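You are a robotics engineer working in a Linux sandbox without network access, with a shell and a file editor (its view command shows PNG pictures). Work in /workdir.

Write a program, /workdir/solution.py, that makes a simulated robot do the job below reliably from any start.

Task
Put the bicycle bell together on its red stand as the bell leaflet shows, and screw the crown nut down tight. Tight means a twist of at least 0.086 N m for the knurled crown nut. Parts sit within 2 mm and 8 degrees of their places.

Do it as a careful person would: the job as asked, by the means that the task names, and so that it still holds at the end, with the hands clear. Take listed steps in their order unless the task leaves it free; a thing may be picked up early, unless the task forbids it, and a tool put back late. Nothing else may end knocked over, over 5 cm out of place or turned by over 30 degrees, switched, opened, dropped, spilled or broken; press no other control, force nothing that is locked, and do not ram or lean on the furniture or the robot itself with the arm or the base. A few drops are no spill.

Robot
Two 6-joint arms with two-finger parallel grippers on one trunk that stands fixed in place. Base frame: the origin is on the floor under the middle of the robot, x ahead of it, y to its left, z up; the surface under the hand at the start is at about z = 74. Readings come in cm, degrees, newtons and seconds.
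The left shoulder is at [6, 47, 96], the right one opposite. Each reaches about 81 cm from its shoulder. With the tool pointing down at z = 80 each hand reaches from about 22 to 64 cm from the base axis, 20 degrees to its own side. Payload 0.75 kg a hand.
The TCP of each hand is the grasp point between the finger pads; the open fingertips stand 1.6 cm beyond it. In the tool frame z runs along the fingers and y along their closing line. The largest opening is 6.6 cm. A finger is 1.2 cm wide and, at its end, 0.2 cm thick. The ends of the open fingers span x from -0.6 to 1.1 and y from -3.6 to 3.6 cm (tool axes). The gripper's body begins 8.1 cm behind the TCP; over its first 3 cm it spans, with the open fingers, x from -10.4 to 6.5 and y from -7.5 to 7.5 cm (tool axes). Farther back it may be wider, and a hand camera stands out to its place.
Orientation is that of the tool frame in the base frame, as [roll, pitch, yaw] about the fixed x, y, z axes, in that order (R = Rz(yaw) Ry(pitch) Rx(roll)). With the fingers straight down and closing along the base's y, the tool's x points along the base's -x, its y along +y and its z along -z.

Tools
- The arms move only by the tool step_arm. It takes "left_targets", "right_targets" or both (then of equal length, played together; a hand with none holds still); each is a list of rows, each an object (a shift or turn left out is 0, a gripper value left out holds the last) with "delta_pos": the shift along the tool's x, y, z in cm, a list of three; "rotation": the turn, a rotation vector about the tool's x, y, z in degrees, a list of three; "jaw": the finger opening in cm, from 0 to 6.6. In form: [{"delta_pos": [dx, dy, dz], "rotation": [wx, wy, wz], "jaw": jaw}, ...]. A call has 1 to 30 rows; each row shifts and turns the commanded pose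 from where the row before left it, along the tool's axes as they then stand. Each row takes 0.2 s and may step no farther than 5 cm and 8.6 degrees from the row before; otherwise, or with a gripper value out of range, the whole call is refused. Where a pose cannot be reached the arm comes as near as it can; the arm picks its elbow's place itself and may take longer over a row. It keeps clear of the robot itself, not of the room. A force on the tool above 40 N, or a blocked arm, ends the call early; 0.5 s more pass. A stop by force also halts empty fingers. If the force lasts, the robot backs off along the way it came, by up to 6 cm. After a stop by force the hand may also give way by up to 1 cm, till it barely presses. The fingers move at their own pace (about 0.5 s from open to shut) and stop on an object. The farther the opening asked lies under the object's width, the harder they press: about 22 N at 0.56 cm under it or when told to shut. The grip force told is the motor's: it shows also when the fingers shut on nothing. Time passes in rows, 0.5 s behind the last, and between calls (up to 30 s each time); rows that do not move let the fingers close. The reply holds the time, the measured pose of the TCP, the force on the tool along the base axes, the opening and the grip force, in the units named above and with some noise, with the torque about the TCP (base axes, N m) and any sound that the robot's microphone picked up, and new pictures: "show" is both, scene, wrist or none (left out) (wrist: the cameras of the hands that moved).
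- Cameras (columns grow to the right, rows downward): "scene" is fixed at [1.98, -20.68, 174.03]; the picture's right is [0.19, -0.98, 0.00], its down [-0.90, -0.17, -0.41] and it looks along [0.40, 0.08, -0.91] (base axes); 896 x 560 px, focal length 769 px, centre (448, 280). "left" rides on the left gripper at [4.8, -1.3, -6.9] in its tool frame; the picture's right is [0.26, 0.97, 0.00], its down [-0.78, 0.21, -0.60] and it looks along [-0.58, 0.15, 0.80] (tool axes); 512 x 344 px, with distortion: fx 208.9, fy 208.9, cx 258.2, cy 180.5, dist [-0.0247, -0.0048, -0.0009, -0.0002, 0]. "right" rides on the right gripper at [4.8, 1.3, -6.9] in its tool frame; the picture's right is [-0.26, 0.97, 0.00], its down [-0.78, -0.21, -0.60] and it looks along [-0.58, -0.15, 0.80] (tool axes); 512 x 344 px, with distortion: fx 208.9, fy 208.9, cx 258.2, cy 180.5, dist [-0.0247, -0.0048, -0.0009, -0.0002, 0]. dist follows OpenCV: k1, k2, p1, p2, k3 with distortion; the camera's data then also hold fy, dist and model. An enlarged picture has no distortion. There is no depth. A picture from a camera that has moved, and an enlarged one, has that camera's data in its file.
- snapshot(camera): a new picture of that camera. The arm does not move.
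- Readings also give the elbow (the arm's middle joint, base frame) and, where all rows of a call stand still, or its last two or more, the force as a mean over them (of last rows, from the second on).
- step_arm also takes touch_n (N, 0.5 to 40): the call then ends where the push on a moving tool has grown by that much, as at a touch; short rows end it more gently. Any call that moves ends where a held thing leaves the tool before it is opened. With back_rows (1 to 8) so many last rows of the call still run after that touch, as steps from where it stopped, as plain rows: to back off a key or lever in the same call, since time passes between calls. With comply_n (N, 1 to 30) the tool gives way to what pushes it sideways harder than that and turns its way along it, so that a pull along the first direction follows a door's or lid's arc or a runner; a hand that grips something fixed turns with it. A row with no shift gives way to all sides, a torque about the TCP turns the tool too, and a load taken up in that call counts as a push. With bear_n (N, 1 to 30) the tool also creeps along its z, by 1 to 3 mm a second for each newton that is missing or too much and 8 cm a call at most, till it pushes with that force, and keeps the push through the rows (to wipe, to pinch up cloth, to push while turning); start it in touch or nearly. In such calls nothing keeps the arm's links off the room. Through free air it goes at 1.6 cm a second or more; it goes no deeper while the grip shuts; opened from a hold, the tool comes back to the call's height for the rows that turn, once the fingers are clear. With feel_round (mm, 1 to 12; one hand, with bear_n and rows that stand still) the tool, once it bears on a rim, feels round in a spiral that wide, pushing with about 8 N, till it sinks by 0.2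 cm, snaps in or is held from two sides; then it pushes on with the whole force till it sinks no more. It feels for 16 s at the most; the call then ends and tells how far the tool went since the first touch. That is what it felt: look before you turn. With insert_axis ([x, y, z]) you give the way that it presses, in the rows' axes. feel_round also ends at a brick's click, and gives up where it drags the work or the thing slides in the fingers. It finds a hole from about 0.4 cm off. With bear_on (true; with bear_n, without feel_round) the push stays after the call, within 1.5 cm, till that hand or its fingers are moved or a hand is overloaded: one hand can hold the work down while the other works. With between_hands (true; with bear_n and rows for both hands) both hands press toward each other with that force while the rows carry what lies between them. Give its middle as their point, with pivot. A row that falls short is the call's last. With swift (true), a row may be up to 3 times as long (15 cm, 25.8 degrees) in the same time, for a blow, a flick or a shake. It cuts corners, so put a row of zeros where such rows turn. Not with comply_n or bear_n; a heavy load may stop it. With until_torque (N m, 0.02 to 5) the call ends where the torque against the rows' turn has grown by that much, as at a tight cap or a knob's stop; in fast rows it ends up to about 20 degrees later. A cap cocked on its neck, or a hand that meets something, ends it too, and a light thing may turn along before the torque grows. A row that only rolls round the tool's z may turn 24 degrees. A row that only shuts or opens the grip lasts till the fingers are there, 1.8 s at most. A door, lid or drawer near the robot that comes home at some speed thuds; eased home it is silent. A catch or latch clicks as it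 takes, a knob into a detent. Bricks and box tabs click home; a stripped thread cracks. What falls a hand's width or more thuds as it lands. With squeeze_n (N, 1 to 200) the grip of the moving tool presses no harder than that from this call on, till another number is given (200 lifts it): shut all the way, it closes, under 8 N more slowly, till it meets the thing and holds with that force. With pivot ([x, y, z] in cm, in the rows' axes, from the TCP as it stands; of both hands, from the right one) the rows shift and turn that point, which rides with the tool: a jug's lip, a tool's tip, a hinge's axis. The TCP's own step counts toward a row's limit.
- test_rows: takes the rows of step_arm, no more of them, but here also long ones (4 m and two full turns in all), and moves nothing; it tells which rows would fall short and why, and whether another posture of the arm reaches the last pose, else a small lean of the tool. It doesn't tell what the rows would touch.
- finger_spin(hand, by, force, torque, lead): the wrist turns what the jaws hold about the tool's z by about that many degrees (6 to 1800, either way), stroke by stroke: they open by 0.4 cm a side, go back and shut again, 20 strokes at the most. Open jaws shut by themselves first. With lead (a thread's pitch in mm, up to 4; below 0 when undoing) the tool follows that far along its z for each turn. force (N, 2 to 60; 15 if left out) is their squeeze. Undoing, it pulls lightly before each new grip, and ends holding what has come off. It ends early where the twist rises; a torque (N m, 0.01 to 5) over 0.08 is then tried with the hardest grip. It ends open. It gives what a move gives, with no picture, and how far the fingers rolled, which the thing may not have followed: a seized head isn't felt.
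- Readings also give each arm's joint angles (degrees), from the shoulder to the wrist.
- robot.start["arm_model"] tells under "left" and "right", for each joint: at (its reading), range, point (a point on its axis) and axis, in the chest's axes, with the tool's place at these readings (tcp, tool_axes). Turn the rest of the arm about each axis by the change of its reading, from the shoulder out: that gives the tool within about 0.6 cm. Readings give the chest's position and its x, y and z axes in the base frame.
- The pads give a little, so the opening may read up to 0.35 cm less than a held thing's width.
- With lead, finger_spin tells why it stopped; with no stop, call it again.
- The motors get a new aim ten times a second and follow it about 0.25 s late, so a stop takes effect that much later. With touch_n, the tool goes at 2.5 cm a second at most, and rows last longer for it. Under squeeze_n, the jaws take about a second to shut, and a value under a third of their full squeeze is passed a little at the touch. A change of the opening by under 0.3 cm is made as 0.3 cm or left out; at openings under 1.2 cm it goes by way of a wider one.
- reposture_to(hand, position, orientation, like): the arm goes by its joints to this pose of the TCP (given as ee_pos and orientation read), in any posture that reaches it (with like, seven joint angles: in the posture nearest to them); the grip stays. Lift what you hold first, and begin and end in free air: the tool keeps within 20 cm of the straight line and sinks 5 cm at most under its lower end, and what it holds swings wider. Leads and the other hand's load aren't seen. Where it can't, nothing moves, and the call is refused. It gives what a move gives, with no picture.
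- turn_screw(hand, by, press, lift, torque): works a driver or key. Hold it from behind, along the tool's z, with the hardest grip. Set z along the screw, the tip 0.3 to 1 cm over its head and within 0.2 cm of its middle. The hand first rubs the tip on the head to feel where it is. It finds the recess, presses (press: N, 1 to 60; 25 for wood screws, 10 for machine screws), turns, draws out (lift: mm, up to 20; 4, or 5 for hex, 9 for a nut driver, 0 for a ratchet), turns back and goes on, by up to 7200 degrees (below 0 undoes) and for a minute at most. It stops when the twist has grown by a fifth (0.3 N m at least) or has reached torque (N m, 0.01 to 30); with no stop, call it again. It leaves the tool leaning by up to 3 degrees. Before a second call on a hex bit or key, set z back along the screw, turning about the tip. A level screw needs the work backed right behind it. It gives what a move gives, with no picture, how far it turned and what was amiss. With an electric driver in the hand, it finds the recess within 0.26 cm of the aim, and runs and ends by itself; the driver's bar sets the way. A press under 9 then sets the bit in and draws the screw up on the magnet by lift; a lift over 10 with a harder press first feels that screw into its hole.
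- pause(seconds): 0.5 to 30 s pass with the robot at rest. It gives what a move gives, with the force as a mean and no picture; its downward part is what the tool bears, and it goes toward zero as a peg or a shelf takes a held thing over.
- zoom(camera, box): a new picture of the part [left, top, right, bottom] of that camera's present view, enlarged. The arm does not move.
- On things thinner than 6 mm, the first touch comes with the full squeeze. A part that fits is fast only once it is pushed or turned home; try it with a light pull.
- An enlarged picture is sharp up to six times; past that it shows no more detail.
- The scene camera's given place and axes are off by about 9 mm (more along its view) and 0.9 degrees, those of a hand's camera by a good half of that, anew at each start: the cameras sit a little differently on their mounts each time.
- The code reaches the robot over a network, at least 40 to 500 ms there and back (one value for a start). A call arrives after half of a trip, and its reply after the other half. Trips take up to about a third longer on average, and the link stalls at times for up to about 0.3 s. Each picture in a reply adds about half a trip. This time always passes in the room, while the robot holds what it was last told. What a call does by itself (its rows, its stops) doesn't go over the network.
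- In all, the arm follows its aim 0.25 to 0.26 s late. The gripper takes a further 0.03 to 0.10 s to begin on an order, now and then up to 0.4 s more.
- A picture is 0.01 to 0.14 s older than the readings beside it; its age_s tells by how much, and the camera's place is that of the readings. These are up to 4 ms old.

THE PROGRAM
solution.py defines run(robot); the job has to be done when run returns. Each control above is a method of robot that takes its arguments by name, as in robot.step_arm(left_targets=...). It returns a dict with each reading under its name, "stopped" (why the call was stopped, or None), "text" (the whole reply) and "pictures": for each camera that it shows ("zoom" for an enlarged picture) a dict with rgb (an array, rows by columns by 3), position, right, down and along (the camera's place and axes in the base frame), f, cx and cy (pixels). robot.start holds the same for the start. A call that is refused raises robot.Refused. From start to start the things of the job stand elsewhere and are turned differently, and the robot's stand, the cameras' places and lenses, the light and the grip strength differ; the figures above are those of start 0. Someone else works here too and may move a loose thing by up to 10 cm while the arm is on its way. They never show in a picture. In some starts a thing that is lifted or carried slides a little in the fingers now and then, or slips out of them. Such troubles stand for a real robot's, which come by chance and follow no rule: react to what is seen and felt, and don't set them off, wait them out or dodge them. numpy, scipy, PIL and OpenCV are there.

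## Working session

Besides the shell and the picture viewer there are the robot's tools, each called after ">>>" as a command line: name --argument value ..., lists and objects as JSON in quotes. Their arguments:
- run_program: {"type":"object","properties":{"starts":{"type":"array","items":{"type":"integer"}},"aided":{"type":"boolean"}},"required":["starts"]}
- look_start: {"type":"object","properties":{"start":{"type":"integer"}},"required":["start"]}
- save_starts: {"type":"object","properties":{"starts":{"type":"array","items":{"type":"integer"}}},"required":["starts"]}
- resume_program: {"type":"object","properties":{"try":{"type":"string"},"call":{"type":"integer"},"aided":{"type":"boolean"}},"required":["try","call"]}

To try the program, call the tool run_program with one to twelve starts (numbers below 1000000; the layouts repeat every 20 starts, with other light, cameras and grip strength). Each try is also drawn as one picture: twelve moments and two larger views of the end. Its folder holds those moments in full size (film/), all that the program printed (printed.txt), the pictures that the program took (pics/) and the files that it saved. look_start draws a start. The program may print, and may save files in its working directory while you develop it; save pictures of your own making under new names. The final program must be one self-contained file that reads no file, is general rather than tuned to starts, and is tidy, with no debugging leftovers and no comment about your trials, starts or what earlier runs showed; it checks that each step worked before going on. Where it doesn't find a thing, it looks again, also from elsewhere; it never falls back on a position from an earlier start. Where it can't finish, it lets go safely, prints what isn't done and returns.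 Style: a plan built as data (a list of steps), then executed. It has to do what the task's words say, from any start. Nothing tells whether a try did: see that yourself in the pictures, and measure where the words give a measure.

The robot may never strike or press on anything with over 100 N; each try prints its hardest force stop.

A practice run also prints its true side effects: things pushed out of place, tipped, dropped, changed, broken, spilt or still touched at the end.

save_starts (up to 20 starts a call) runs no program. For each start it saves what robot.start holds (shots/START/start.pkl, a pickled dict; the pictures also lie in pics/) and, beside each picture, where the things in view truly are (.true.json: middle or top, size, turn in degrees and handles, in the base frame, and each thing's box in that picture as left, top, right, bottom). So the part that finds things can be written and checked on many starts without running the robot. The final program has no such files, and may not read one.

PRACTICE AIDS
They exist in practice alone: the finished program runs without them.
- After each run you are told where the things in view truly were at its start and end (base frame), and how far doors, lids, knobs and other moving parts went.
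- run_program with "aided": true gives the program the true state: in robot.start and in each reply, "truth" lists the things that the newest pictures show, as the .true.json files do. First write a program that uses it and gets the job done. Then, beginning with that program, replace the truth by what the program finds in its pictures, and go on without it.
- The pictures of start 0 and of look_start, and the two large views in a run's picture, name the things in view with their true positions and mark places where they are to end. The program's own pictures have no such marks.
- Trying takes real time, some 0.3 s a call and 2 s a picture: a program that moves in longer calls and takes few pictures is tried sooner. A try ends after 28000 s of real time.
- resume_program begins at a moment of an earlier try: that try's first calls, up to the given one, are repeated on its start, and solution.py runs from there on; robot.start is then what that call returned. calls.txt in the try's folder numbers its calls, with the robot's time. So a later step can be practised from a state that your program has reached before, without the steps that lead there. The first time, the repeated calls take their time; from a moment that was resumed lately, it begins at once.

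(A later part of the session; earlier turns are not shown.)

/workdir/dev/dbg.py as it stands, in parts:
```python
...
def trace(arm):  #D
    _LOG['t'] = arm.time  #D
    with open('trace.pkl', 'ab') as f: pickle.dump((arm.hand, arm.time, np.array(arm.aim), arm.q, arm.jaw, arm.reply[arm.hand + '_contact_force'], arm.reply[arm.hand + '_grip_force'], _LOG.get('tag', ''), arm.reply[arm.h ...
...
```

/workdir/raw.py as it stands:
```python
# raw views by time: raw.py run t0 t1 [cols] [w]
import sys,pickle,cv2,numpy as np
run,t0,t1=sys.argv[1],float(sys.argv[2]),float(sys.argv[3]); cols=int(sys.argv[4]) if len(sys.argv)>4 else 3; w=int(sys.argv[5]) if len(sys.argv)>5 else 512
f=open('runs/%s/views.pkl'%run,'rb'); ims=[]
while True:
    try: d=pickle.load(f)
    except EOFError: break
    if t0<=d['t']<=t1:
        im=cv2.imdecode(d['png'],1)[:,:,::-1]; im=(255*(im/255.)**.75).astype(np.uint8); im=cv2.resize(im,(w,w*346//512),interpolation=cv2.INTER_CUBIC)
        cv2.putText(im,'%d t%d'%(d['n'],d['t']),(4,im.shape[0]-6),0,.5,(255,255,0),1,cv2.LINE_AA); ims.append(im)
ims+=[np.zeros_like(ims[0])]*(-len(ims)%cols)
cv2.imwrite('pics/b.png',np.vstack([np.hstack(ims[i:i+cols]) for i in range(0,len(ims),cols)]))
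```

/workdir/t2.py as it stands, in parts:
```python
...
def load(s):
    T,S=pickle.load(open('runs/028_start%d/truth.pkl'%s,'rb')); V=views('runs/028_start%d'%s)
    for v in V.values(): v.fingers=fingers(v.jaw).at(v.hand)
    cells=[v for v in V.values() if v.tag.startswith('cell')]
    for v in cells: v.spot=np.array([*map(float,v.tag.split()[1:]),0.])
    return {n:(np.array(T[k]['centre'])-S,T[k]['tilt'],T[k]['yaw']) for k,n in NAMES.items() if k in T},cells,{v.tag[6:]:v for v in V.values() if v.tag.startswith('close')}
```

View /workdir/pics/a.png

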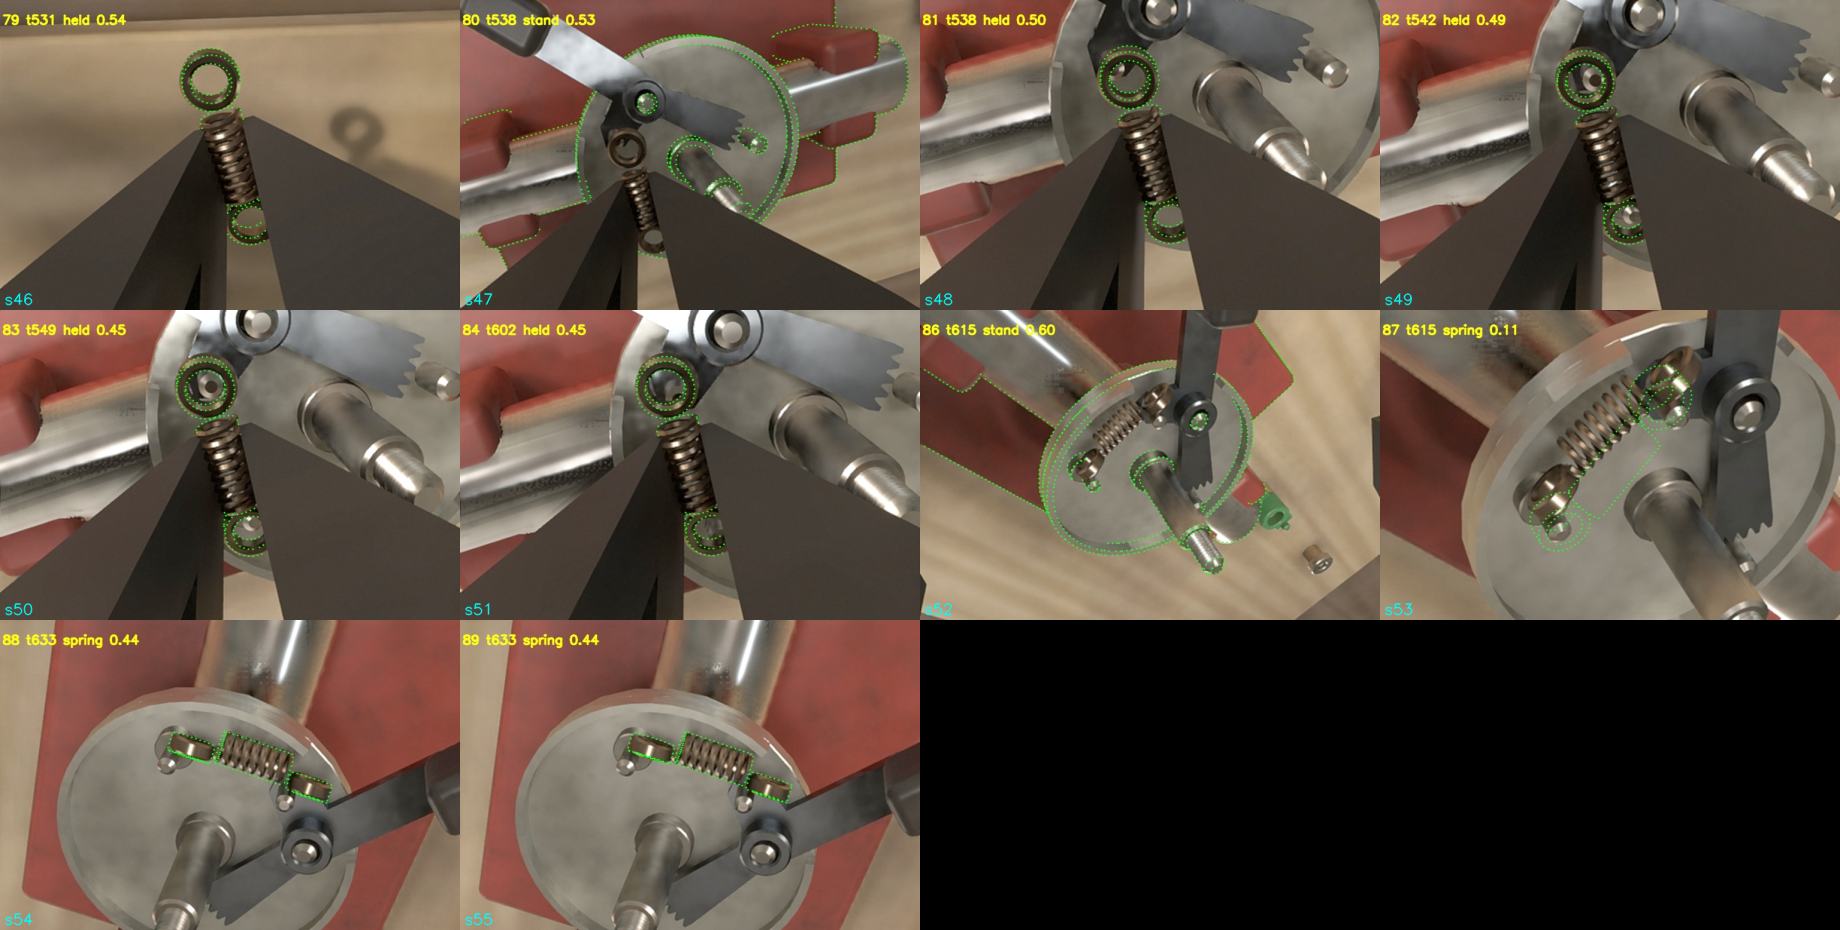

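```bash
cd /workdir && python3 raw.py 033_start410 549 606 3 620; python3 - <<'E'
import pickle,numpy as np
np.set_printoptions(precision=2,suppress=True,linewidth=200)
f=open('runs/033_start410/trace.pkl','rb')
while True:
    try: r=pickle.load(f)
    except EOFError: break
    if 548<r[1]<608: print(r[1],r[3],r[3]-r[2],r[4],r[5])
E
grep -E "learn|fingers|INSPECT|drift" runs/033_start410/log.txt | cut -c1-170 | tail -22
```

```text
549.6 [41.4  52.89 48.81 13.8  82.51 34.62] [-0.02  2.03  0.09 -0.18  0.13  0.22] 0.47 [0.2, 0.2, -2.3]
551.6 [41.4  52.86 48.8  13.8  82.52 34.62] [-0.02  2.    0.08 -0.17  0.14  0.23] 0.47 [1.6, 1.0, -1.8]
552.7 [41.4  52.83 48.82 13.78 82.42 34.62] [-0.06  0.48  0.44 -0.11 -0.11  0.01] 0.47 [2.5, 1.3, 2.1]
555.1 [41.41 52.87 48.87 13.78 82.38 34.61] [-0.06  0.52  0.5  -0.11 -0.14  0.  ] 0.47 [1.3, 1.1, 1.8]
557.4 [41.41 52.9  48.94 13.78 82.32 34.6 ] [-0.05  0.55  0.56 -0.11 -0.2  -0.  ] 0.47 [0.4, 0.4, 2.5]
559.8 [41.42 52.91 49.01 13.75 82.29 34.6 ] [-0.04  0.56  0.63 -0.14 -0.24 -0.01] 0.47 [0.1, -0.9, 2.2]
562.2 [41.44 52.93 49.   13.72 82.29 34.62] [-0.02  0.58  0.62 -0.17 -0.23  0.01] 0.47 [-0.9, -0.4, 1.6]
564.5 [41.45 52.97 48.98 13.73 82.29 34.62] [-0.01  0.62  0.6  -0.16 -0.23  0.01] 0.47 [-1.0, -0.9, 1.1]
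566.9 [41.44 53.01 49.01 13.7  82.28 34.61] [-0.02  0.66  0.63 -0.19 -0.24  0.  ] 0.47 [-1.8, -1.5, 0.9]
568.0 [41.45 53.03 49.   13.7  82.27 34.61] [-0.02  0.77  0.53 -0.08 -0.02  0.01] 0.47 [-6.0, -4.6, -0.5]
570.3 [41.45 53.05 48.97 13.71 82.28 34.62] [-0.02  0.79  0.5  -0.08 -0.01  0.02] 0.47 [-4.9, -4.7, 0.5]
572.7 [41.47 53.09 48.9  13.71 82.29 34.62] [-0.    0.83  0.43 -0.07  0.    0.02] 0.47 [-4.6, -4.3, 0.7]
575.1 [41.47 53.1  48.9  13.71 82.28 34.62] [-0.    0.84  0.43 -0.07 -0.    0.02] 0.47 [-4.2, -2.9, 1.0]
577.4 [41.47 53.11 48.89 13.71 82.27 34.62] [ 0.    0.85  0.43 -0.07 -0.01  0.03] 0.47 [-3.5, -2.6, 0.9]
578.5 [41.49 53.11 48.93 13.71 82.22 34.63] [ 0.13  0.51  0.57 -0.08 -0.06  0.02] 0.47 [0.8, 1.1, 1.8]
580.9 [41.48 53.17 48.92 13.71 82.22 34.62] [ 0.11  0.56  0.56 -0.09 -0.06  0.01] 0.47 [0.2, -0.2, 2.5]
583.2 [41.48 53.19 48.96 13.68 82.16 34.62] [ 0.12  0.59  0.6  -0.11 -0.12  0.01] 0.47 [-1.0, -1.1, 1.9]
585.6 [41.48 53.21 49.   13.68 82.09 34.61] [ 0.12  0.61  0.64 -0.12 -0.18 -0.  ] 0.47 [-1.3, -1.2, 2.1]
588.0 [41.46 53.22 49.01 13.67 82.1  34.6 ] [ 0.09  0.62  0.66 -0.13 -0.18 -0.01] 0.47 [-1.2, -1.3, 0.3]
590.3 [41.44 53.27 48.99 13.67 82.1  34.59] [ 0.08  0.66  0.63 -0.13 -0.18 -0.02] 0.47 [-0.6, -1.2, 0.7]
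592.7 [41.43 53.28 49.   13.69 82.08 34.62] [ 0.06  0.68  0.64 -0.1  -0.19  0.01] 0.47 [-0.8, -1.0, 0.8]
593.8 [41.43 53.32 48.77 13.68 82.25 34.6 ] [-0.11  1.04  0.32 -0.09  0.16 -0.01] 0.47 [-12.3, -10.8, -0.8]
596.2 [41.45 53.38 48.61 13.7  82.3  34.61] [-0.09  1.1   0.15 -0.08  0.22  0.01] 0.47 [-9.2, -9.3, 0.9]
597.3 [41.47 53.55 48.57 13.69 82.58 34.63] [ 0.01  0.7   0.13 -0.1   0.27  0.03] 0.47 [-12.6, -11.0, 0.1]
599.6 [41.46 53.58 48.5  13.68 82.6  34.63] [ 0.    0.74  0.07 -0.1   0.29  0.03] 0.47 [-11.6, -9.4, 0.5]
602.0 [41.45 53.63 48.4  13.7  82.67 34.63] [-0.01  0.78 -0.03 -0.09  0.36  0.03] 0.47 [-8.7, -7.8, 1.3]
604.0 [41.44 53.66 48.37 13.73 82.66 34.62] [-0.03  0.82 -0.06 -0.06  0.35  0.02] 0.47 [-5.8, -5.1, 2.8]
605.1 [41.07 52.75 50.59 14.89 80.61 33.94] [ 0.17  3.06 -0.4  -0.22  0.66  0.37] 0.47 [14.6, 13.8, -1.5]
607.3 [41.02 52.66 50.68 14.88 80.41 33.91] [ 0.11  2.96 -0.31 -0.24  0.46  0.34] 0.94 [14.4, 12.9, -1.6]
[62 1] learn left 0.604 [ 0.012  0.011 -0.033 -0.02   0.018  0.001] [ 0.01   0.002 -0.025 -0.004  0.007  0.01 ]
[68 1] learn left 0.578 [ 0.01  -0.025 -0.045  0.046  0.066 -0.102] [ 0.006 -0.022 -0.035  0.034  0.032 -0.076]
[73 1] learn left 0.618 [-0.039 -0.006  0.003  0.014  0.028 -0.129] [-0.02  -0.004 -0.003  0.016  0.004 -0.099]
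[85 2] fingers [-0.253 -0.122  0.087 -0.238 -0.119 -0.01 ] [0.949 0.891 0.894 0.94 ]
[98 2] learn right 0.607 [ 0.106  5.624 -0.029  4.194 -0.364 -3.485] [-0.004 -0.042  0.026  0.29  -0.193 -3.58 ]
[103 2] learn right 0.559 [ 0.185  0.401 -0.288  0.735  0.051 -3.858] [ 0.006  0.005 -0.011  0.015 -0.017  0.046]
[109 2] learn right 0.545 [ 0.017 -0.384 -0.021 -0.364  0.101 -0.235] [-0.005 -0.001  0.013 -0.031  0.002 -0.066]
[115 2] learn right 0.547 [ 0.141 -0.039  0.114  0.144 -0.019  0.165] [ 0.01  -0.001  0.011  0.114  0.001  0.074]
[121 3] learn right 0.707 [ 0.046 -0.076 -0.065 -0.003 -0.267  0.005] [ 0.014 -0.004 -0.032 -0.017 -0.103  0.02 ]
[127 3] learn right 0.730 [-0.051 -0.04  -0.089 -0.224 -0.214 -0.111] [-0.009 -0.006 -0.026 -0.116 -0.108 -0.014]
[135 3] learn right 0.532 [ 0.063 -0.021  0.042 -0.076  0.083  0.053] [ 0.022 -0.011  0.016 -0.042  0.055  0.051]
[141 3] learn right 0.648 [ 0.024 -0.046 -0.008  0.041  0.046  0.023] [ 0.011 -0.024 -0.007  0.023  0.018  0.013]
[147 3] learn right 0.457 [ 0.142  0.063 -0.     0.071 -0.261 -0.011] [ 0.106  0.047 -0.013  0.038 -0.181 -0.009]
[153 3] learn right 0.594 [-0.004  0.04   0.021  0.036 -0.062  0.006] [-0.003  0.013  0.007  0.02  -0.047 -0.   ]
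[164 3] fingers [-0.031  0.094 -1.162  0.223  0.095 -0.009] [0.967 0.845 0.85  0.955]
[381 46] drift 0.56/0.58 n91 [ 0.068  0.075  0.037  0.     0.035 -0.003]
[465 47] drift 0.62/0.63 n585 [ 0.076 -0.006  0.098 -0.205 -0.19  -0.061]
[465 47] INSPECT lever [-0.003  0.025  0.047  3.113 -2.745  0.222]
[538 51] drift 0.53/0.55 n710 [-0.025 -0.032  0.125 -0.073  0.325  0.138]
[615 52] drift 0.60/0.60 n739 [ 0.033 -0.018  0.05   0.075  0.075  0.148]
[680 60] SETBACK fit the spring the fingers missed the spring
[772 71] SETBACK fit the spring the fingers missed the spring
```

View /workdir/pics/b.png

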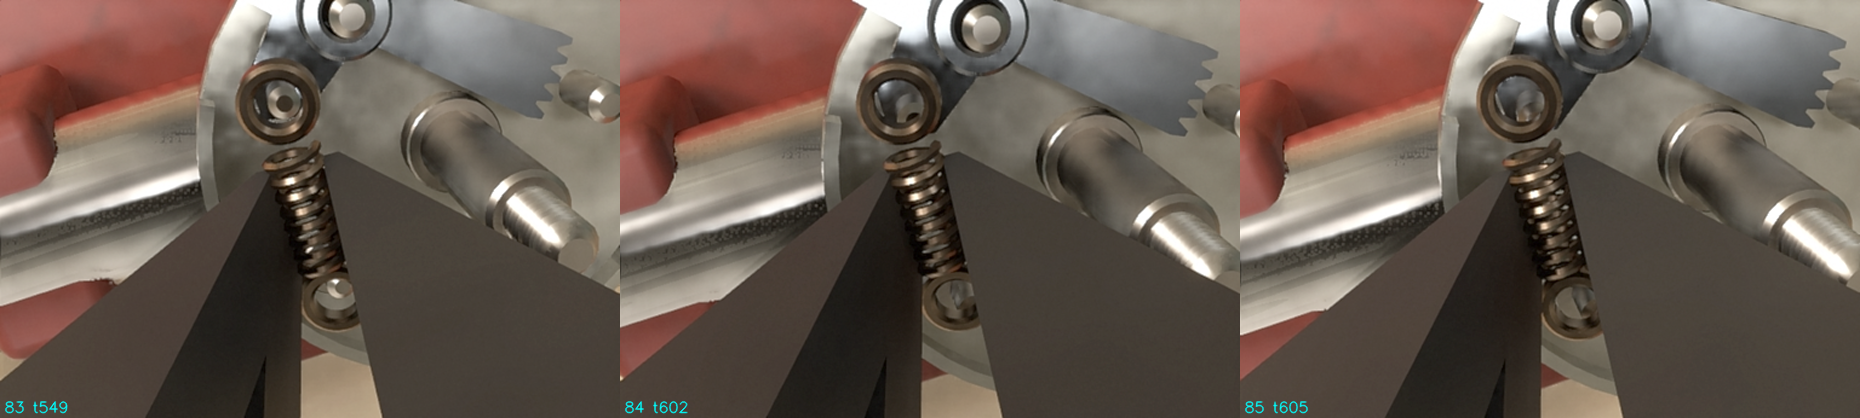

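```bash
cd /workdir; ls; wc -l dev/*.py; cat build.sh; cat dev/job.py
```

```text
__pycache__
allplan.sh
an1.py
an10.py
an11.py
an12.py
an2.py
an3.py
an4.py
an5.py
an6.py
an7.py
an8.py
an9.py
ba0.py
build.sh
cal0.py
crop.py
dev
dev_029
dev_033
dev_old5
f2.py
f3.py
fake.py
fing.pkl
fing0.py
fing1.py
m.py
mont.py
nutlog.sh
pics
plot.py
raw.py
runs
s1.py
s2.py
s3.py
s4.py
s5.py
s6.py
sh.py
shape.py
shots
sidx.py
solution.py
stand.pkl
stand0.py
stand1.py
stand2.pkl
stand2.py
start0
t0.py
t1.py
t2.py
t3.py
t4.py
t5.py
t6.py
tools.py
   340 dev/arm.py
   206 dev/bench.py
    88 dev/cal.py
    27 dev/dbg.py
    23 dev/e1.py
    16 dev/e10.py
    37 dev/e11.py
    18 dev/e12.py
    26 dev/e13.py
    41 dev/e14.py
    27 dev/e15.py
    11 dev/e16.py
    49 dev/e17.py
    30 dev/e18.py
    37 dev/e19.py
    12 dev/e2.py
    17 dev/e20.py
    15 dev/e21.py
    21 dev/e3.py
    21 dev/e4.py
    16 dev/e5.py
    34 dev/e6.py
     7 dev/e7.py
    19 dev/e8.py
    19 dev/e9.py
    33 dev/ex.py
   117 dev/find.py
   217 dev/geo.py
   483 dev/job.py
    27 dev/kin.py
   107 dev/kit.py
    54 dev/lib0.py
    19 dev/res.py
   100 dev/room.py
   214 dev/vis.py
  2528 total
#!/bin/bash
# usage: build.sh module...   (geo vis dbg are always first)
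cd /workdir/dev; cat geo.py vis.py dbg.py $(for m in "$@"; do echo $m.py; done) > ../solution.py; python3 -m py_compile ../solution.py


# ---------------------------------------------------------------- handling the parts

SQUEEZE = 10
# The twist of a tight nut and that of the wrist's own friction, in N m, and the height of the nut on the dome.
TIGHT, IDLE_TWIST, NUT_HOME = 0.086, 0.035, 8.9
# The highest cost of a way to move a part that is still worth trying.
AWKWARD = 25.0
# The heights over the board from which a part may be let go.
REST_HEIGHTS = np.array([0.05, 0.2, 0.4])

Way = namedtuple('Way', 'cost arm grip target')


def crowding(clearance):
    return np.where(clearance < 0.04, np.inf, (np.maximum(0.3 - clearance, 0) / 0.2) ** 2)


class Seat:
    """A part's place and yaw, the heights of the pin ends that its mouth has to pass, and how far it may drop.

    A part that sits on a pin of another one names that carrier and the pin's end on it. One with wide eyes may lean."""

    def __init__(self, name, place, tips, yaw=0.0, drop=0.3, carrier=None, pin_end=None, leans=(0,)):
        self.name, self.pose, self.tips, self.carrier, self.pin_end = name, spun(yaw, place), np.array(tips), carrier, pin_end
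        self.heights, self.leans = np.linspace(0.08, drop, 4), np.array(leans)


class Job(Bench):
    # Planning

    def target(self, seat):
        """The seat's pose, following the carrier's pin where there is one."""
        if seat.carrier is None:
            return seat.pose
        end = apply(self.parts[seat.carrier.name].pose, seat.pin_end)[:2]
        if seat.name != 'spring':
            return pose((*end, seat.pose[2, 3]))
        x, y = SPRING_PIN - end
        return spun(np.degrees(np.arctan2(y, x)), (*(end + SPRING_PIN) / 2, seat.pose[2, 3]))

    def free_spots(self, part):
        """A few places on the board with room for a part, and their costs, which are low where both hands reach."""
        spots = cells(range(-11, 10, 2), range(-20, 21, 2))
        things = self.room.points([part.name])
        room = cKDTree(things[things[:, 2] > 0.1, :2]).query(spots[:, :2])[0] - part.radius
        reach = np.max([np.linalg.norm((spots - arm.shoulder)[:, :2], axis=1) for arm in self.arms.values()], axis=0)
        costs = np.maximum(3.5 - room, 0) ** 2 + np.clip((reach - 56) / 4, 0, 3) + RNG.uniform(0, 0.3, len(spots))
        chosen = []
        for k in np.argsort(costs):
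            if len(chosen) < 4 and all(np.linalg.norm(spots[k] - spots[other]) > 7 for other in chosen):
                chosen.append(k)
        return spots[chosen], costs[chosen]

    def rests(self, part):
        """Poses in which to put a part down, and their costs, which are high where it won't fall upright."""
        spots, costs = self.free_spots(part)
        tilts = np.arange(-174, 181, 6)
        lying = np.r_[about(0, tilts), about(1, tilts)] @ pose(-part.middle)
        lying = pose(np.outer(-apply(lying, part.cloud)[..., 2].min(1), UP)) @ lying
        targets = pose(spots)[:, None, None] @ about(2, all_round(12) + RNG.uniform(0, 30))[:, None] @ lying
        costs = costs[:, None, None] + np.interp(slant(targets), (0, 36, 54, 180), (0, 5, 11, 18))
        return targets.reshape(-1, 4, 4), costs.ravel()

    def taking(self, part, grip):
        """The cost of the room that the fingers have around a part, and how far they should be open."""
        hand, width = part.pose @ part.grips[grip], part.widths[grip]
        if gripper_distance(apply(inverse(part.grips[grip]), part.cloud), width + 0.2, width + 1).min() < 0:
            return np.inf, None
        hands = np.array([drawn_back(hand, height) for height in (0, 1, 3)])
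        return min((crowding(self.room.clearance(hands, width, width + spare, [part.name]).min()) + cost, width + spare)
                   for spare, cost in ((0.9, 0), (0.6, 1), (0.35, 4)))

    def letting_go(self, part, hand, width, heights):
        """The cost of letting go at this pose of the hand or a little higher, and how much higher."""
        hands = pose(np.outer(heights, UP)) @ hand
        costs = crowding(self.room.clearance(hands, width, width + part.slack, [part.name])) + 4 * heights
        return costs.min(), heights[costs.argmin()]

    def grips_for(self, arm, part):
        """The grips that an arm may use on a part: their numbers, poses, widths, and what each costs at the least."""
        if arm.load:
            return [None], inverse(arm.held)[None], np.array([arm.width]), np.zeros(1)
        hands = part.pose @ part.grips
        costs = (part.costs + 0.6 * arm.strain(hands) + ((180 - slant(hands)) / 50) ** 2 + (arm.obliquity(hands) / 50) ** 2
                 + 0.3 * (arm is not self.arm) + AWKWARD * (headroom(hands, part.widths.min()) < 0))
        numbers = np.flatnonzero(costs < AWKWARD)
        return numbers, part.grips[numbers], part.widths[numbers], costs[numbers]

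    def best_way(self, part, targets, costs, heights, watch):
        """The cheapest way to take a part to one of the targets. To watch is to want the camera high over the target."""
        best, picks, places = Way(AWKWARD, None, None, None), {None: 0}, {}
        for arm in [self.arm] if self.arm.load else self.arms.values():
            numbers, grips, widths, fetching = self.grips_for(arm, part)
            pairs = np.argwhere(targets[:, 2, :3] @ grips[:, :3, 2].T < -0.55)
            least = costs[pairs[:, 0]] + fetching[pairs[:, 1]]
            order = np.argsort(least)
            for first in range(0, len(order), 5000):
                batch = order[first:first + 5000]
                batch = batch[least[batch] + [picks.get(numbers[grip], 0) for grip in pairs[batch, 1]] < best.cost]
                if least[order[first]] >= best.cost:
                    break
                hands = targets[pairs[batch, 0]] @ grips[pairs[batch, 1]]
                totals = (least[batch] + arm.strain(hands) + watch * (arm.obliquity(hands) / 20) ** 2
                          + AWKWARD * (headroom(raised(hands, heights[-1]), widths.min()) < 0))
                for k in np.argsort(totals):
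                    if totals[k] >= best.cost:
                        break
                    target, grip = pairs[batch[k]]
                    if numbers[grip] not in picks:
                        picks[numbers[grip]] = self.taking(part, numbers[grip])[0]
                    cost, key = totals[k] + picks[numbers[grip]], (*np.round(hands[k, :3], 2).ravel(), widths[grip])
                    if cost < best.cost and key not in places:
                        places[key] = self.letting_go(part, hands[k], widths[grip], heights)[0]
                    if cost + places.get(key, 0) < best.cost:
                        best = Way(cost + places[key], arm, numbers[grip], targets[target])
        note('way', part.name, 'seat' if watch else 'rest', float(best.cost), *(() if best.arm is None else (best.arm.hand, 'tilt %d' % slant(best.target), best.target[:2, 3])))  #D
        return best if best.arm else None

    def way_to_seat(self, seat):
        part = self.parts[seat.name]
        targets = self.target(seat) @ part.twins[:, None] @ about(0, seat.leans)
        return self.best_way(part, targets.reshape(-1, 4, 4), np.tile((seat.leans / 9) ** 2, part.turns), seat.heights, True)

    def way_to_rest(self, part):
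        return self.best_way(part, *self.rests(part), REST_HEIGHTS, False)

    def choose(self, seat, detour):
        """The way to the seat, or to the board where that is cheaper even with the cost of a detour; and which it is."""
        part = self.parts[seat.name]
        direct = self.way_to_seat(seat)
        relay = None if direct and direct.cost < detour else self.way_to_rest(part)
        if relay and not (direct and direct.cost < relay.cost + detour):
            return relay, False
        if direct is None:
            self.room.put(part, None)
            raise Setback(f'there is no way to move the {part.name}')
        return direct, True

    # Acting

    def grasp(self, part, way):
        arm, hand, width = way.arm, part.grips[way.grip], part.widths[way.grip]
        self.use(arm)
        _LOG['tag'] = 'pick ' + part.name  #D
        opening = self.taking(part, way.grip)[1]
        tilt, height = (0.5, 0.04) if slant(part.pose) < 1 else (3, 0.1)
        self.room.go(arm, drawn_back(part.pose @ hand, 3.0), opening)
        note('pick', part.name, arm.hand, 'q', arm.q.round(), 'w', width, 'tool z', hand[:3, 2], 'y', hand[:3, 1])  #D
        seen = self.look_at(part, part.pose, sigmas(0.12, 0.12, height, tilt, tilt, 3), sigmas(0.3, 0.3, height, tilt, tilt, 6))
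        arm.shift(drawn_back(seen @ hand, 0.45))
        arm.halt()
        seen = self.look_at(part, seen, sigmas(0.05, 0.05, height / 2, tilt / 2, tilt / 2, 1),
                            sigmas(0.15, 0.15, height, tilt, tilt, 4))
        arrived = arm.settle(seen @ hand, 0.07, 0.05, rounds=25) < 0.35
        held = inverse(arm.pose) @ seen
        self.room.put(part, None)
        if arrived:
            arm.grip(0, squeeze_n=SQUEEZE)
            arm.wait(1.0)
        note('gripped', part.name, arm.jaw, arm.reply[arm.hand + '_grip_force'], gap(inverse(arm.pose) @ seen, held, np.zeros(3)))  #D
        if not (arrived and max(width - 0.45, 0.3) < arm.jaw < width + 0.15):
            part.shun(way.grip)
            arm.grip(opening)
            raise Setback(f'the fingers missed the {part.name}')
        arm.load, arm.held, arm.width = part, held, width

    def pick(self, part, way):
        self.grasp(part, way)
        self.arm.shift(raised(self.arm.pose, max(10.2 - part.spot[2], 2) if part.spot[2] > 6 else 2), 0.15)
        self.arm.halt()
        self.check_load()

    def release(self):
        """Lets go and draws the hand back."""
        arm, part = self.arm, self.arm.load
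        self.room.put(part, arm.pose @ arm.held)
        arm.load = None
        arm.grip(arm.width + part.slack)
        note('released', arm.jaw, gap(arm.pose @ arm.held, part.pose, part.pose[:3, 3]))  #D
        arm.shift(drawn_back(arm.pose, max(10.5 - arm.pose[2, 3], 2) if arm.pose[2, 3] > 6 else 2), 0.25)

    def lay_down(self):
        """Puts the held part on the board, as nearly upright as the hand can."""
        arm, part = self.arm, self.arm.load
        _LOG['tag'] = 'lay ' + part.name  #D
        way = self.way_to_rest(part)
        if way is None:
            raise Setback(f'there is no way to put the {part.name} down')
        hand = way.target @ inverse(arm.held)
        hand = raised(hand, self.letting_go(part, hand, arm.width, REST_HEIGHTS)[1])
        self.room.go(arm, raised(hand, 1.5))
        arm.shift(raised(hand, 0.3))
        arm.settle(hand, 0.3, 0.06, slides=2, rounds=12)
        arm.picture(apply(way.target, part.middle), 2.1 * part.radius + 2)  #D
        self.release()
        self.room.put(part, None)
        part.spot[2] = 0

    def hover(self, seat):
        """Holds the part over its seat, and returns the hand's pose at the seat and the height to let go from."""
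        arm, part = self.arm, self.arm.load
        for _ in range(4):
            way = self.way_to_seat(seat)
            if way is None:
                break
            target = way.target
            self.room.go(arm, raised(target @ inverse(arm.held), seat.tips[0] - apply(target, part.mouth)[2] + 0.9))
            drift, moved = self.drift(), self.check_load()
            cost, height = self.letting_go(part, target @ inverse(arm.held), arm.width, seat.heights)
            note('hover q', arm.q.round(), 'oblique %d' % arm.obliquity(arm.pose), 'release', height, float(cost), 'moved', moved)  #D
            if moved < 0.3 and cost < AWKWARD:
                return drift @ target, height
        raise Setback(f'the {part.name} lies badly in the fingers')

    def engage(self, target, tip, across):
        """Lowers the part's mouth over the end of a pin, and tells whether it went freely."""
        arm, part = self.arm, self.arm.load
        rise = tip - apply(target, part.mouth)[2]
        for _ in range(3):
            arm.settle(raised(target, rise + 0.25) @ inverse(arm.held), across, 0.1, apply(arm.held, part.mouth))
            if self.check_load() < 0.15:
                break
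        goal, before = raised(target, rise - 0.25), apply(arm.held, part.mouth)
        arm.settle(goal @ inverse(arm.held), 1.5 * across, 0.06, before, slides=0 if across < 0.1 else 2)
        self.check_load()
        miss = apply(arm.pose @ arm.held, part.mouth) - apply(goal, part.mouth)
        note('engaged', miss)  #D
        return miss[2] < 0.16 and np.linalg.norm(miss[:2]) < 0.25

    def insert(self, seat):
        arm, part = self.arm, self.arm.load
        _LOG['tag'] = 'insert ' + part.name  #D
        for _ in range(3):
            target, height = self.hover(seat)
            if all(self.engage(target, tip, 0.04 if tip == seat.tips[-1] else 0.1) for tip in seat.tips):
                hand = raised(target, height) @ inverse(arm.held)
                if arm.settle(hand, 0.15, 0.08, apply(arm.held, part.mouth), slides=2, rounds=15) < 0.35:
                    arm.picture(apply(target, part.middle), 2.1 * part.radius + 1)  #D
                    self.release()
                    self.room.put(part, self.target(seat))
                    return
            arm.shift(raised(arm.pose, seat.tips[0] - seat.tips[-1] + 0.9))
        raise Setback(f'the {part.name} does not go onto its pin')

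    def inspect(self, seat):
        """Checks from the side that a part sits in its place."""
        part = self.parts[seat.name]
        _LOG['tag'] = 'inspect ' + part.name  #D
        self.overlook(apply(part.pose, part.middle), 14, 42)
        drift = self.drift()
        where = inverse(drift) @ self.look_at(part, drift @ part.pose, sigmas(0.04, 0.04, 0.08, 2, 2, 5),
                                              sigmas(0.1, 0.1, 0.4, 6, 6, 8), drift)
        self.room.put(part, where)
        note('INSPECT', part.name, self.miss(seat)); spy(self.arm, part.name)  #D
        if not self.is_seated(seat):
            raise Setback(f'the {part.name} does not sit in its place')

    def miss(self, seat):
        """The step from a part's place to where it is thought to be."""
        part, target = self.parts[seat.name], self.target(seat)
        return gap(part.nearest_twin(part.pose, target), target, target[:3, 3])

    def is_seated(self, seat):
        miss = self.miss(seat)
        return (np.linalg.norm(miss[:2]) < 0.2 and abs(miss[2]) < 0.2 and np.linalg.norm(miss[3:5]) < 11
                and abs(miss[5]) < (8 if seat.carrier else 25))

    def straighten(self, seat):
        """Checks a part on its pin, and turns it there for as long as it points the wrong way."""
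        part = self.parts[seat.name]
        for allowed in (3, 3, 4, 5, 6):
            self.inspect(seat)
            if abs(self.miss(seat)[5]) < allowed:
                return
            way = self.way_to_seat(seat)
            if way is None:
                break
            self.grasp(part, way)
            arm = self.arm
            where = part.nearest_twin(arm.pose @ arm.held, seat.pose)
            step = np.r_[0, 0, 0.03, 0, 0, wrap(heading(seat.pose) - heading(where))]
            note('STRAIGHTEN', part.name, step)  #D
            goal = nudge(step, where[:3, 3]) @ arm.pose
            arm.shift(goal, 0.1)
            arm.settle(goal, 0.15, 0.12, apply(arm.held, part.mouth), slides=2, rounds=8)
            self.release()
        if abs(self.miss(seat)[5]) > 7.5:
            raise Setback(f'the {part.name} points the wrong way')

    def back_off(self):
        """Notes a part that has left the fingers, and lifts the hand clear."""
        arm = self.arm
        arm.wait(1.0)
        if arm.load and arm.jaw < 0.55 * arm.width:
            spot = arm.load.under(arm.pose @ arm.held)
            spot[2] = PLATE if np.linalg.norm(spot[:2]) < 2.7 else floor(spot)
            arm.load.spot, arm.load = spot, None
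            note('DROPPED', spot)  #D
        if arm.pose[2, 3] < 12:
            arm.shift(drawn_back(arm.pose, 3))
            arm.halt()

    # Steps of the plan

    def make_room(self):
        for arm in self.arms.values():
            arm.halt()
            self.room.park(arm)

    def calibrate(self, hand):
        _LOG['tag'] = 'cal'  #D
        self.use(self.arms[hand])
        calibrate(self.arm, self.room)
        find_fingertips(self.arm, self.room)

    def take_stock(self, *names):
        """Finds the parts that lie about. One that isn't found now is searched for when its turn comes."""
        pictures = self.survey(cells((-12, -4, 4, 12), range(-32, 25, 8)))
        for name in names:
            self.follow_leads(self.parts[name], pictures)

    def mount(self, seat):
        """Takes a part from wherever it lies to its seat, by way of the board if it has to be turned over."""
        part = self.parts[seat.name]
        note('=====', part.name)  #D
        for detour in (7, 10, 14, 18, 25):
            if self.arm.load:
                self.lay_down()
            if part.pose is None:
                self.search(part)
            if self.is_seated(seat):
                break
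            way, direct = self.choose(seat, detour)
            self.pick(part, way)
            if direct:
                self.insert(seat)
                break
        else:
            raise Setback(f'the {part.name} does not come to lie upright')
        if part.turns > 2 or seat.carrier:
            self.inspect(seat)
        else:
            self.straighten(seat)
        self.fitted.add(part)

    def sight_nut(self):
        """Where the arm sees the nut on its thread, and how high it stands there."""
        nut = self.parts['nut']
        drift = self.drift()
        seen = self.look_at(nut, drift @ pose(UP * nut.pose[2, 3]), sigmas(0.03, 0.03, 0.1, 0.3, 0.3, 5),
                            sigmas(0.15, 0.15, 0.2, 0, 0, 4), drift)
        self.room.put(nut, inverse(drift) @ seen)
        note('NUT', nut.pose[:3, 3]); spy(self.arm, 'nut', 'dome', 'stand')  #D
        return seen[:3, 3], nut.pose[2, 3]

    def take_nut(self, hand, squeeze):
        """Grips the nut, aiming a little low, since turning makes the hand climb."""
        arm = self.arm
        arm.settle(hand, 0.07, 0.08, rounds=12)
        aim, play = arm.chain.holding(arm.q)
        arm.take_aim(aim + 0.35 * play * (0, 1, 1, 0, 0, 0))
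        arm.grip(0, squeeze_n=squeeze)

    def run_down(self, point, low):
        """One long stroke with a light grip. It returns whether the nut resisted, and the twists of free turning."""
        arm, twists = self.arm, []
        self.take_nut(arm.wrench(point, -155), 15 if low else 9)
        axis, jaw = apply(inverse(arm.pose), point), arm.jaw
        for _ in range(15 if low else 6):
            free = arm.spin(20, 5, until_torque=0.04) if low else arm.spin(52, 11, until_torque=0.05)
            moved = apply(arm.pose, axis) - point
            note('   spun', free, arm.twist, arm.jaw, moved)  #D
            if not free or np.linalg.norm(moved[:2]) > 0.25 or abs(arm.jaw - jaw) > 0.12:
                return True, twists
            if not low:
                twists.append(arm.twist)
            if abs(moved[2]) > 0.2:
                break
        return False, twists

    def pull_tight(self, point):
        """One short, slow stroke with the hardest grip. It returns the highest twist that lasted."""
        arm, twists = self.arm, []
        self.take_nut(arm.wrench(point, -10) @ pose((-0.3, 0, 0)), 200)
        for _ in range(6):
            arm.spin(4, 2)
            twists.append(arm.twist)
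        note('   hard', twists, arm.jaw, arm.reply[arm.hand + '_grip_force'])  #D
        arm.halt()
        return np.mean(sorted(twists)[-2:])

    def screw_down(self, seat):
        """Runs the nut down, then pulls it well past tight, or as far past as the fingers can before they slip."""
        nut = self.parts[seat.name]
        if nut.pose is None:
            self.mount(seat)
        _LOG['tag'] = 'screw'  #D
        self.use(min(self.arms.values(), key=lambda arm: np.linalg.norm(arm.shoulder)))
        arm, resisted, idle, pulls = self.arm, False, [IDLE_TWIST], []
        start = arm.wrench(UP * (nut.pose[2, 3] + 0.42), -155)
        self.room.go(arm, raised(start, 2), 2.6)
        arm.shift(raised(start, 0.3))
        for _ in range(45):
            arm.spin((-10 if resisted else -155) - arm.q[5] - arm.errors[5], 22)
            arm.halt()
            point, height = self.sight_nut()
            try:
                if resisted:
                    pulls.append((self.pull_tight(point + 0.42 * UP) - np.mean(idle), height))
                    twist, height = np.mean(pulls[-3:], axis=0)
                    note('PULL', len(pulls), pulls[-1][0], twist, height, 'idle', np.mean(idle))  #D
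                    if len(pulls) > 2 and twist > max(0.135 - 0.0025 * len(pulls), TIGHT) and height < NUT_HOME + 0.15:
                        return
                    resisted = pulls[-1][0] > 0.045
                else:
                    resisted, twists = self.run_down(point + 0.42 * UP, height < NUT_HOME + 0.15)
                    idle += twists
            finally:
                arm.grip(2.6)
        raise Setback('the nut does not get tight')

    def withdraw(self):
        if self.arm.load:
            self.lay_down()
        self.back_off()
        self.room.park(self.arm)


# ---------------------------------------------------------------- the plan

LEVER_SEAT = Seat('lever', (*LEVER_PIN, PLATE), [7.08], yaw=-136.3)
ROTOR_SEAT = Seat('rotor', (0, 0, 7.11), [9.7, 8.75], yaw=90, drop=0.6)
NUT_SEAT = Seat('nut', (0, 0, 9.38), [9.7], drop=0.08)

# Each step is its name, the method that does it, and that method's arguments.
PLAN = [
    ('make room', Job.make_room),
    ('calibrate the left arm', Job.calibrate, 'left'),
    ('calibrate the right arm', Job.calibrate, 'right'),
    ('find the loose parts', Job.take_stock, 'dome', 'lever', 'nut', 'spring'),
    ('fit the lever', Job.mount, LEVER_SEAT),
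    ('fit the spring', Job.mount, Seat('spring', (-0.09, -1.61, 6.45), [7.07], drop=0.35, carrier=LEVER_SEAT,
                                       pin_end=(*EAR_PIN, 0.7), leans=range(-12, 13, 3))),
    ('check the lever', Job.mount, LEVER_SEAT),
    ('fit the gear', Job.mount, Seat('gear', (*GEAR_PIN, PLATE), [7.08], yaw=8.2, drop=0.5)),
    ('fit the pinion', Job.mount, Seat('pinion', (0, 0, 6.49), [9.7, 8.75], yaw=12.9, drop=1.2)),
    ('fit the rotor', Job.mount, ROTOR_SEAT),
    ('fit the first ring', Job.mount, Seat('first ring', (0, 1.5, 7.36), [7.96], carrier=ROTOR_SEAT, pin_end=(1.5, 0, 0.7))),
    ('check the rotor', Job.mount, ROTOR_SEAT),
    ('fit the second ring', Job.mount, Seat('second ring', (0, -1.5, 7.36), [7.96], carrier=ROTOR_SEAT, pin_end=(-1.5, 0, 0.7))),
    ('check the rotor again', Job.mount, ROTOR_SEAT),
    ('fit the dome', Job.mount, Seat('dome', (0, 0, 6.7), [9.7], drop=0.5)),
    ('start the nut', Job.mount, NUT_SEAT),
    ('screw the nut down tight', Job.screw_down, NUT_SEAT),
    ('clear the hands', Job.withdraw),
]


def attempt(job, name, action, *arguments, tries=6):
    """Tries a step till it works, backing off after each setback, and tells whether it did."""
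    for number in range(tries):
        try:
            if number:
                job.back_off()
            action(job, *arguments)
            return True
        except Setback as setback:
            note('SETBACK', name, str(setback)[:200])  #D
            print(f'Setback ({name}): {str(setback)[:80]}')
    return False


def run(robot):
    job = Job(robot)
    for number, step in enumerate(PLAN):
        save(job, number)  #D
        if not attempt(job, *step):
            attempt(job, *PLAN[-1])
            print('Not done:', ', '.join(name for name, *_ in PLAN[number:-1]))
            return
    print('The bell is put together and its nut is tight.')
```

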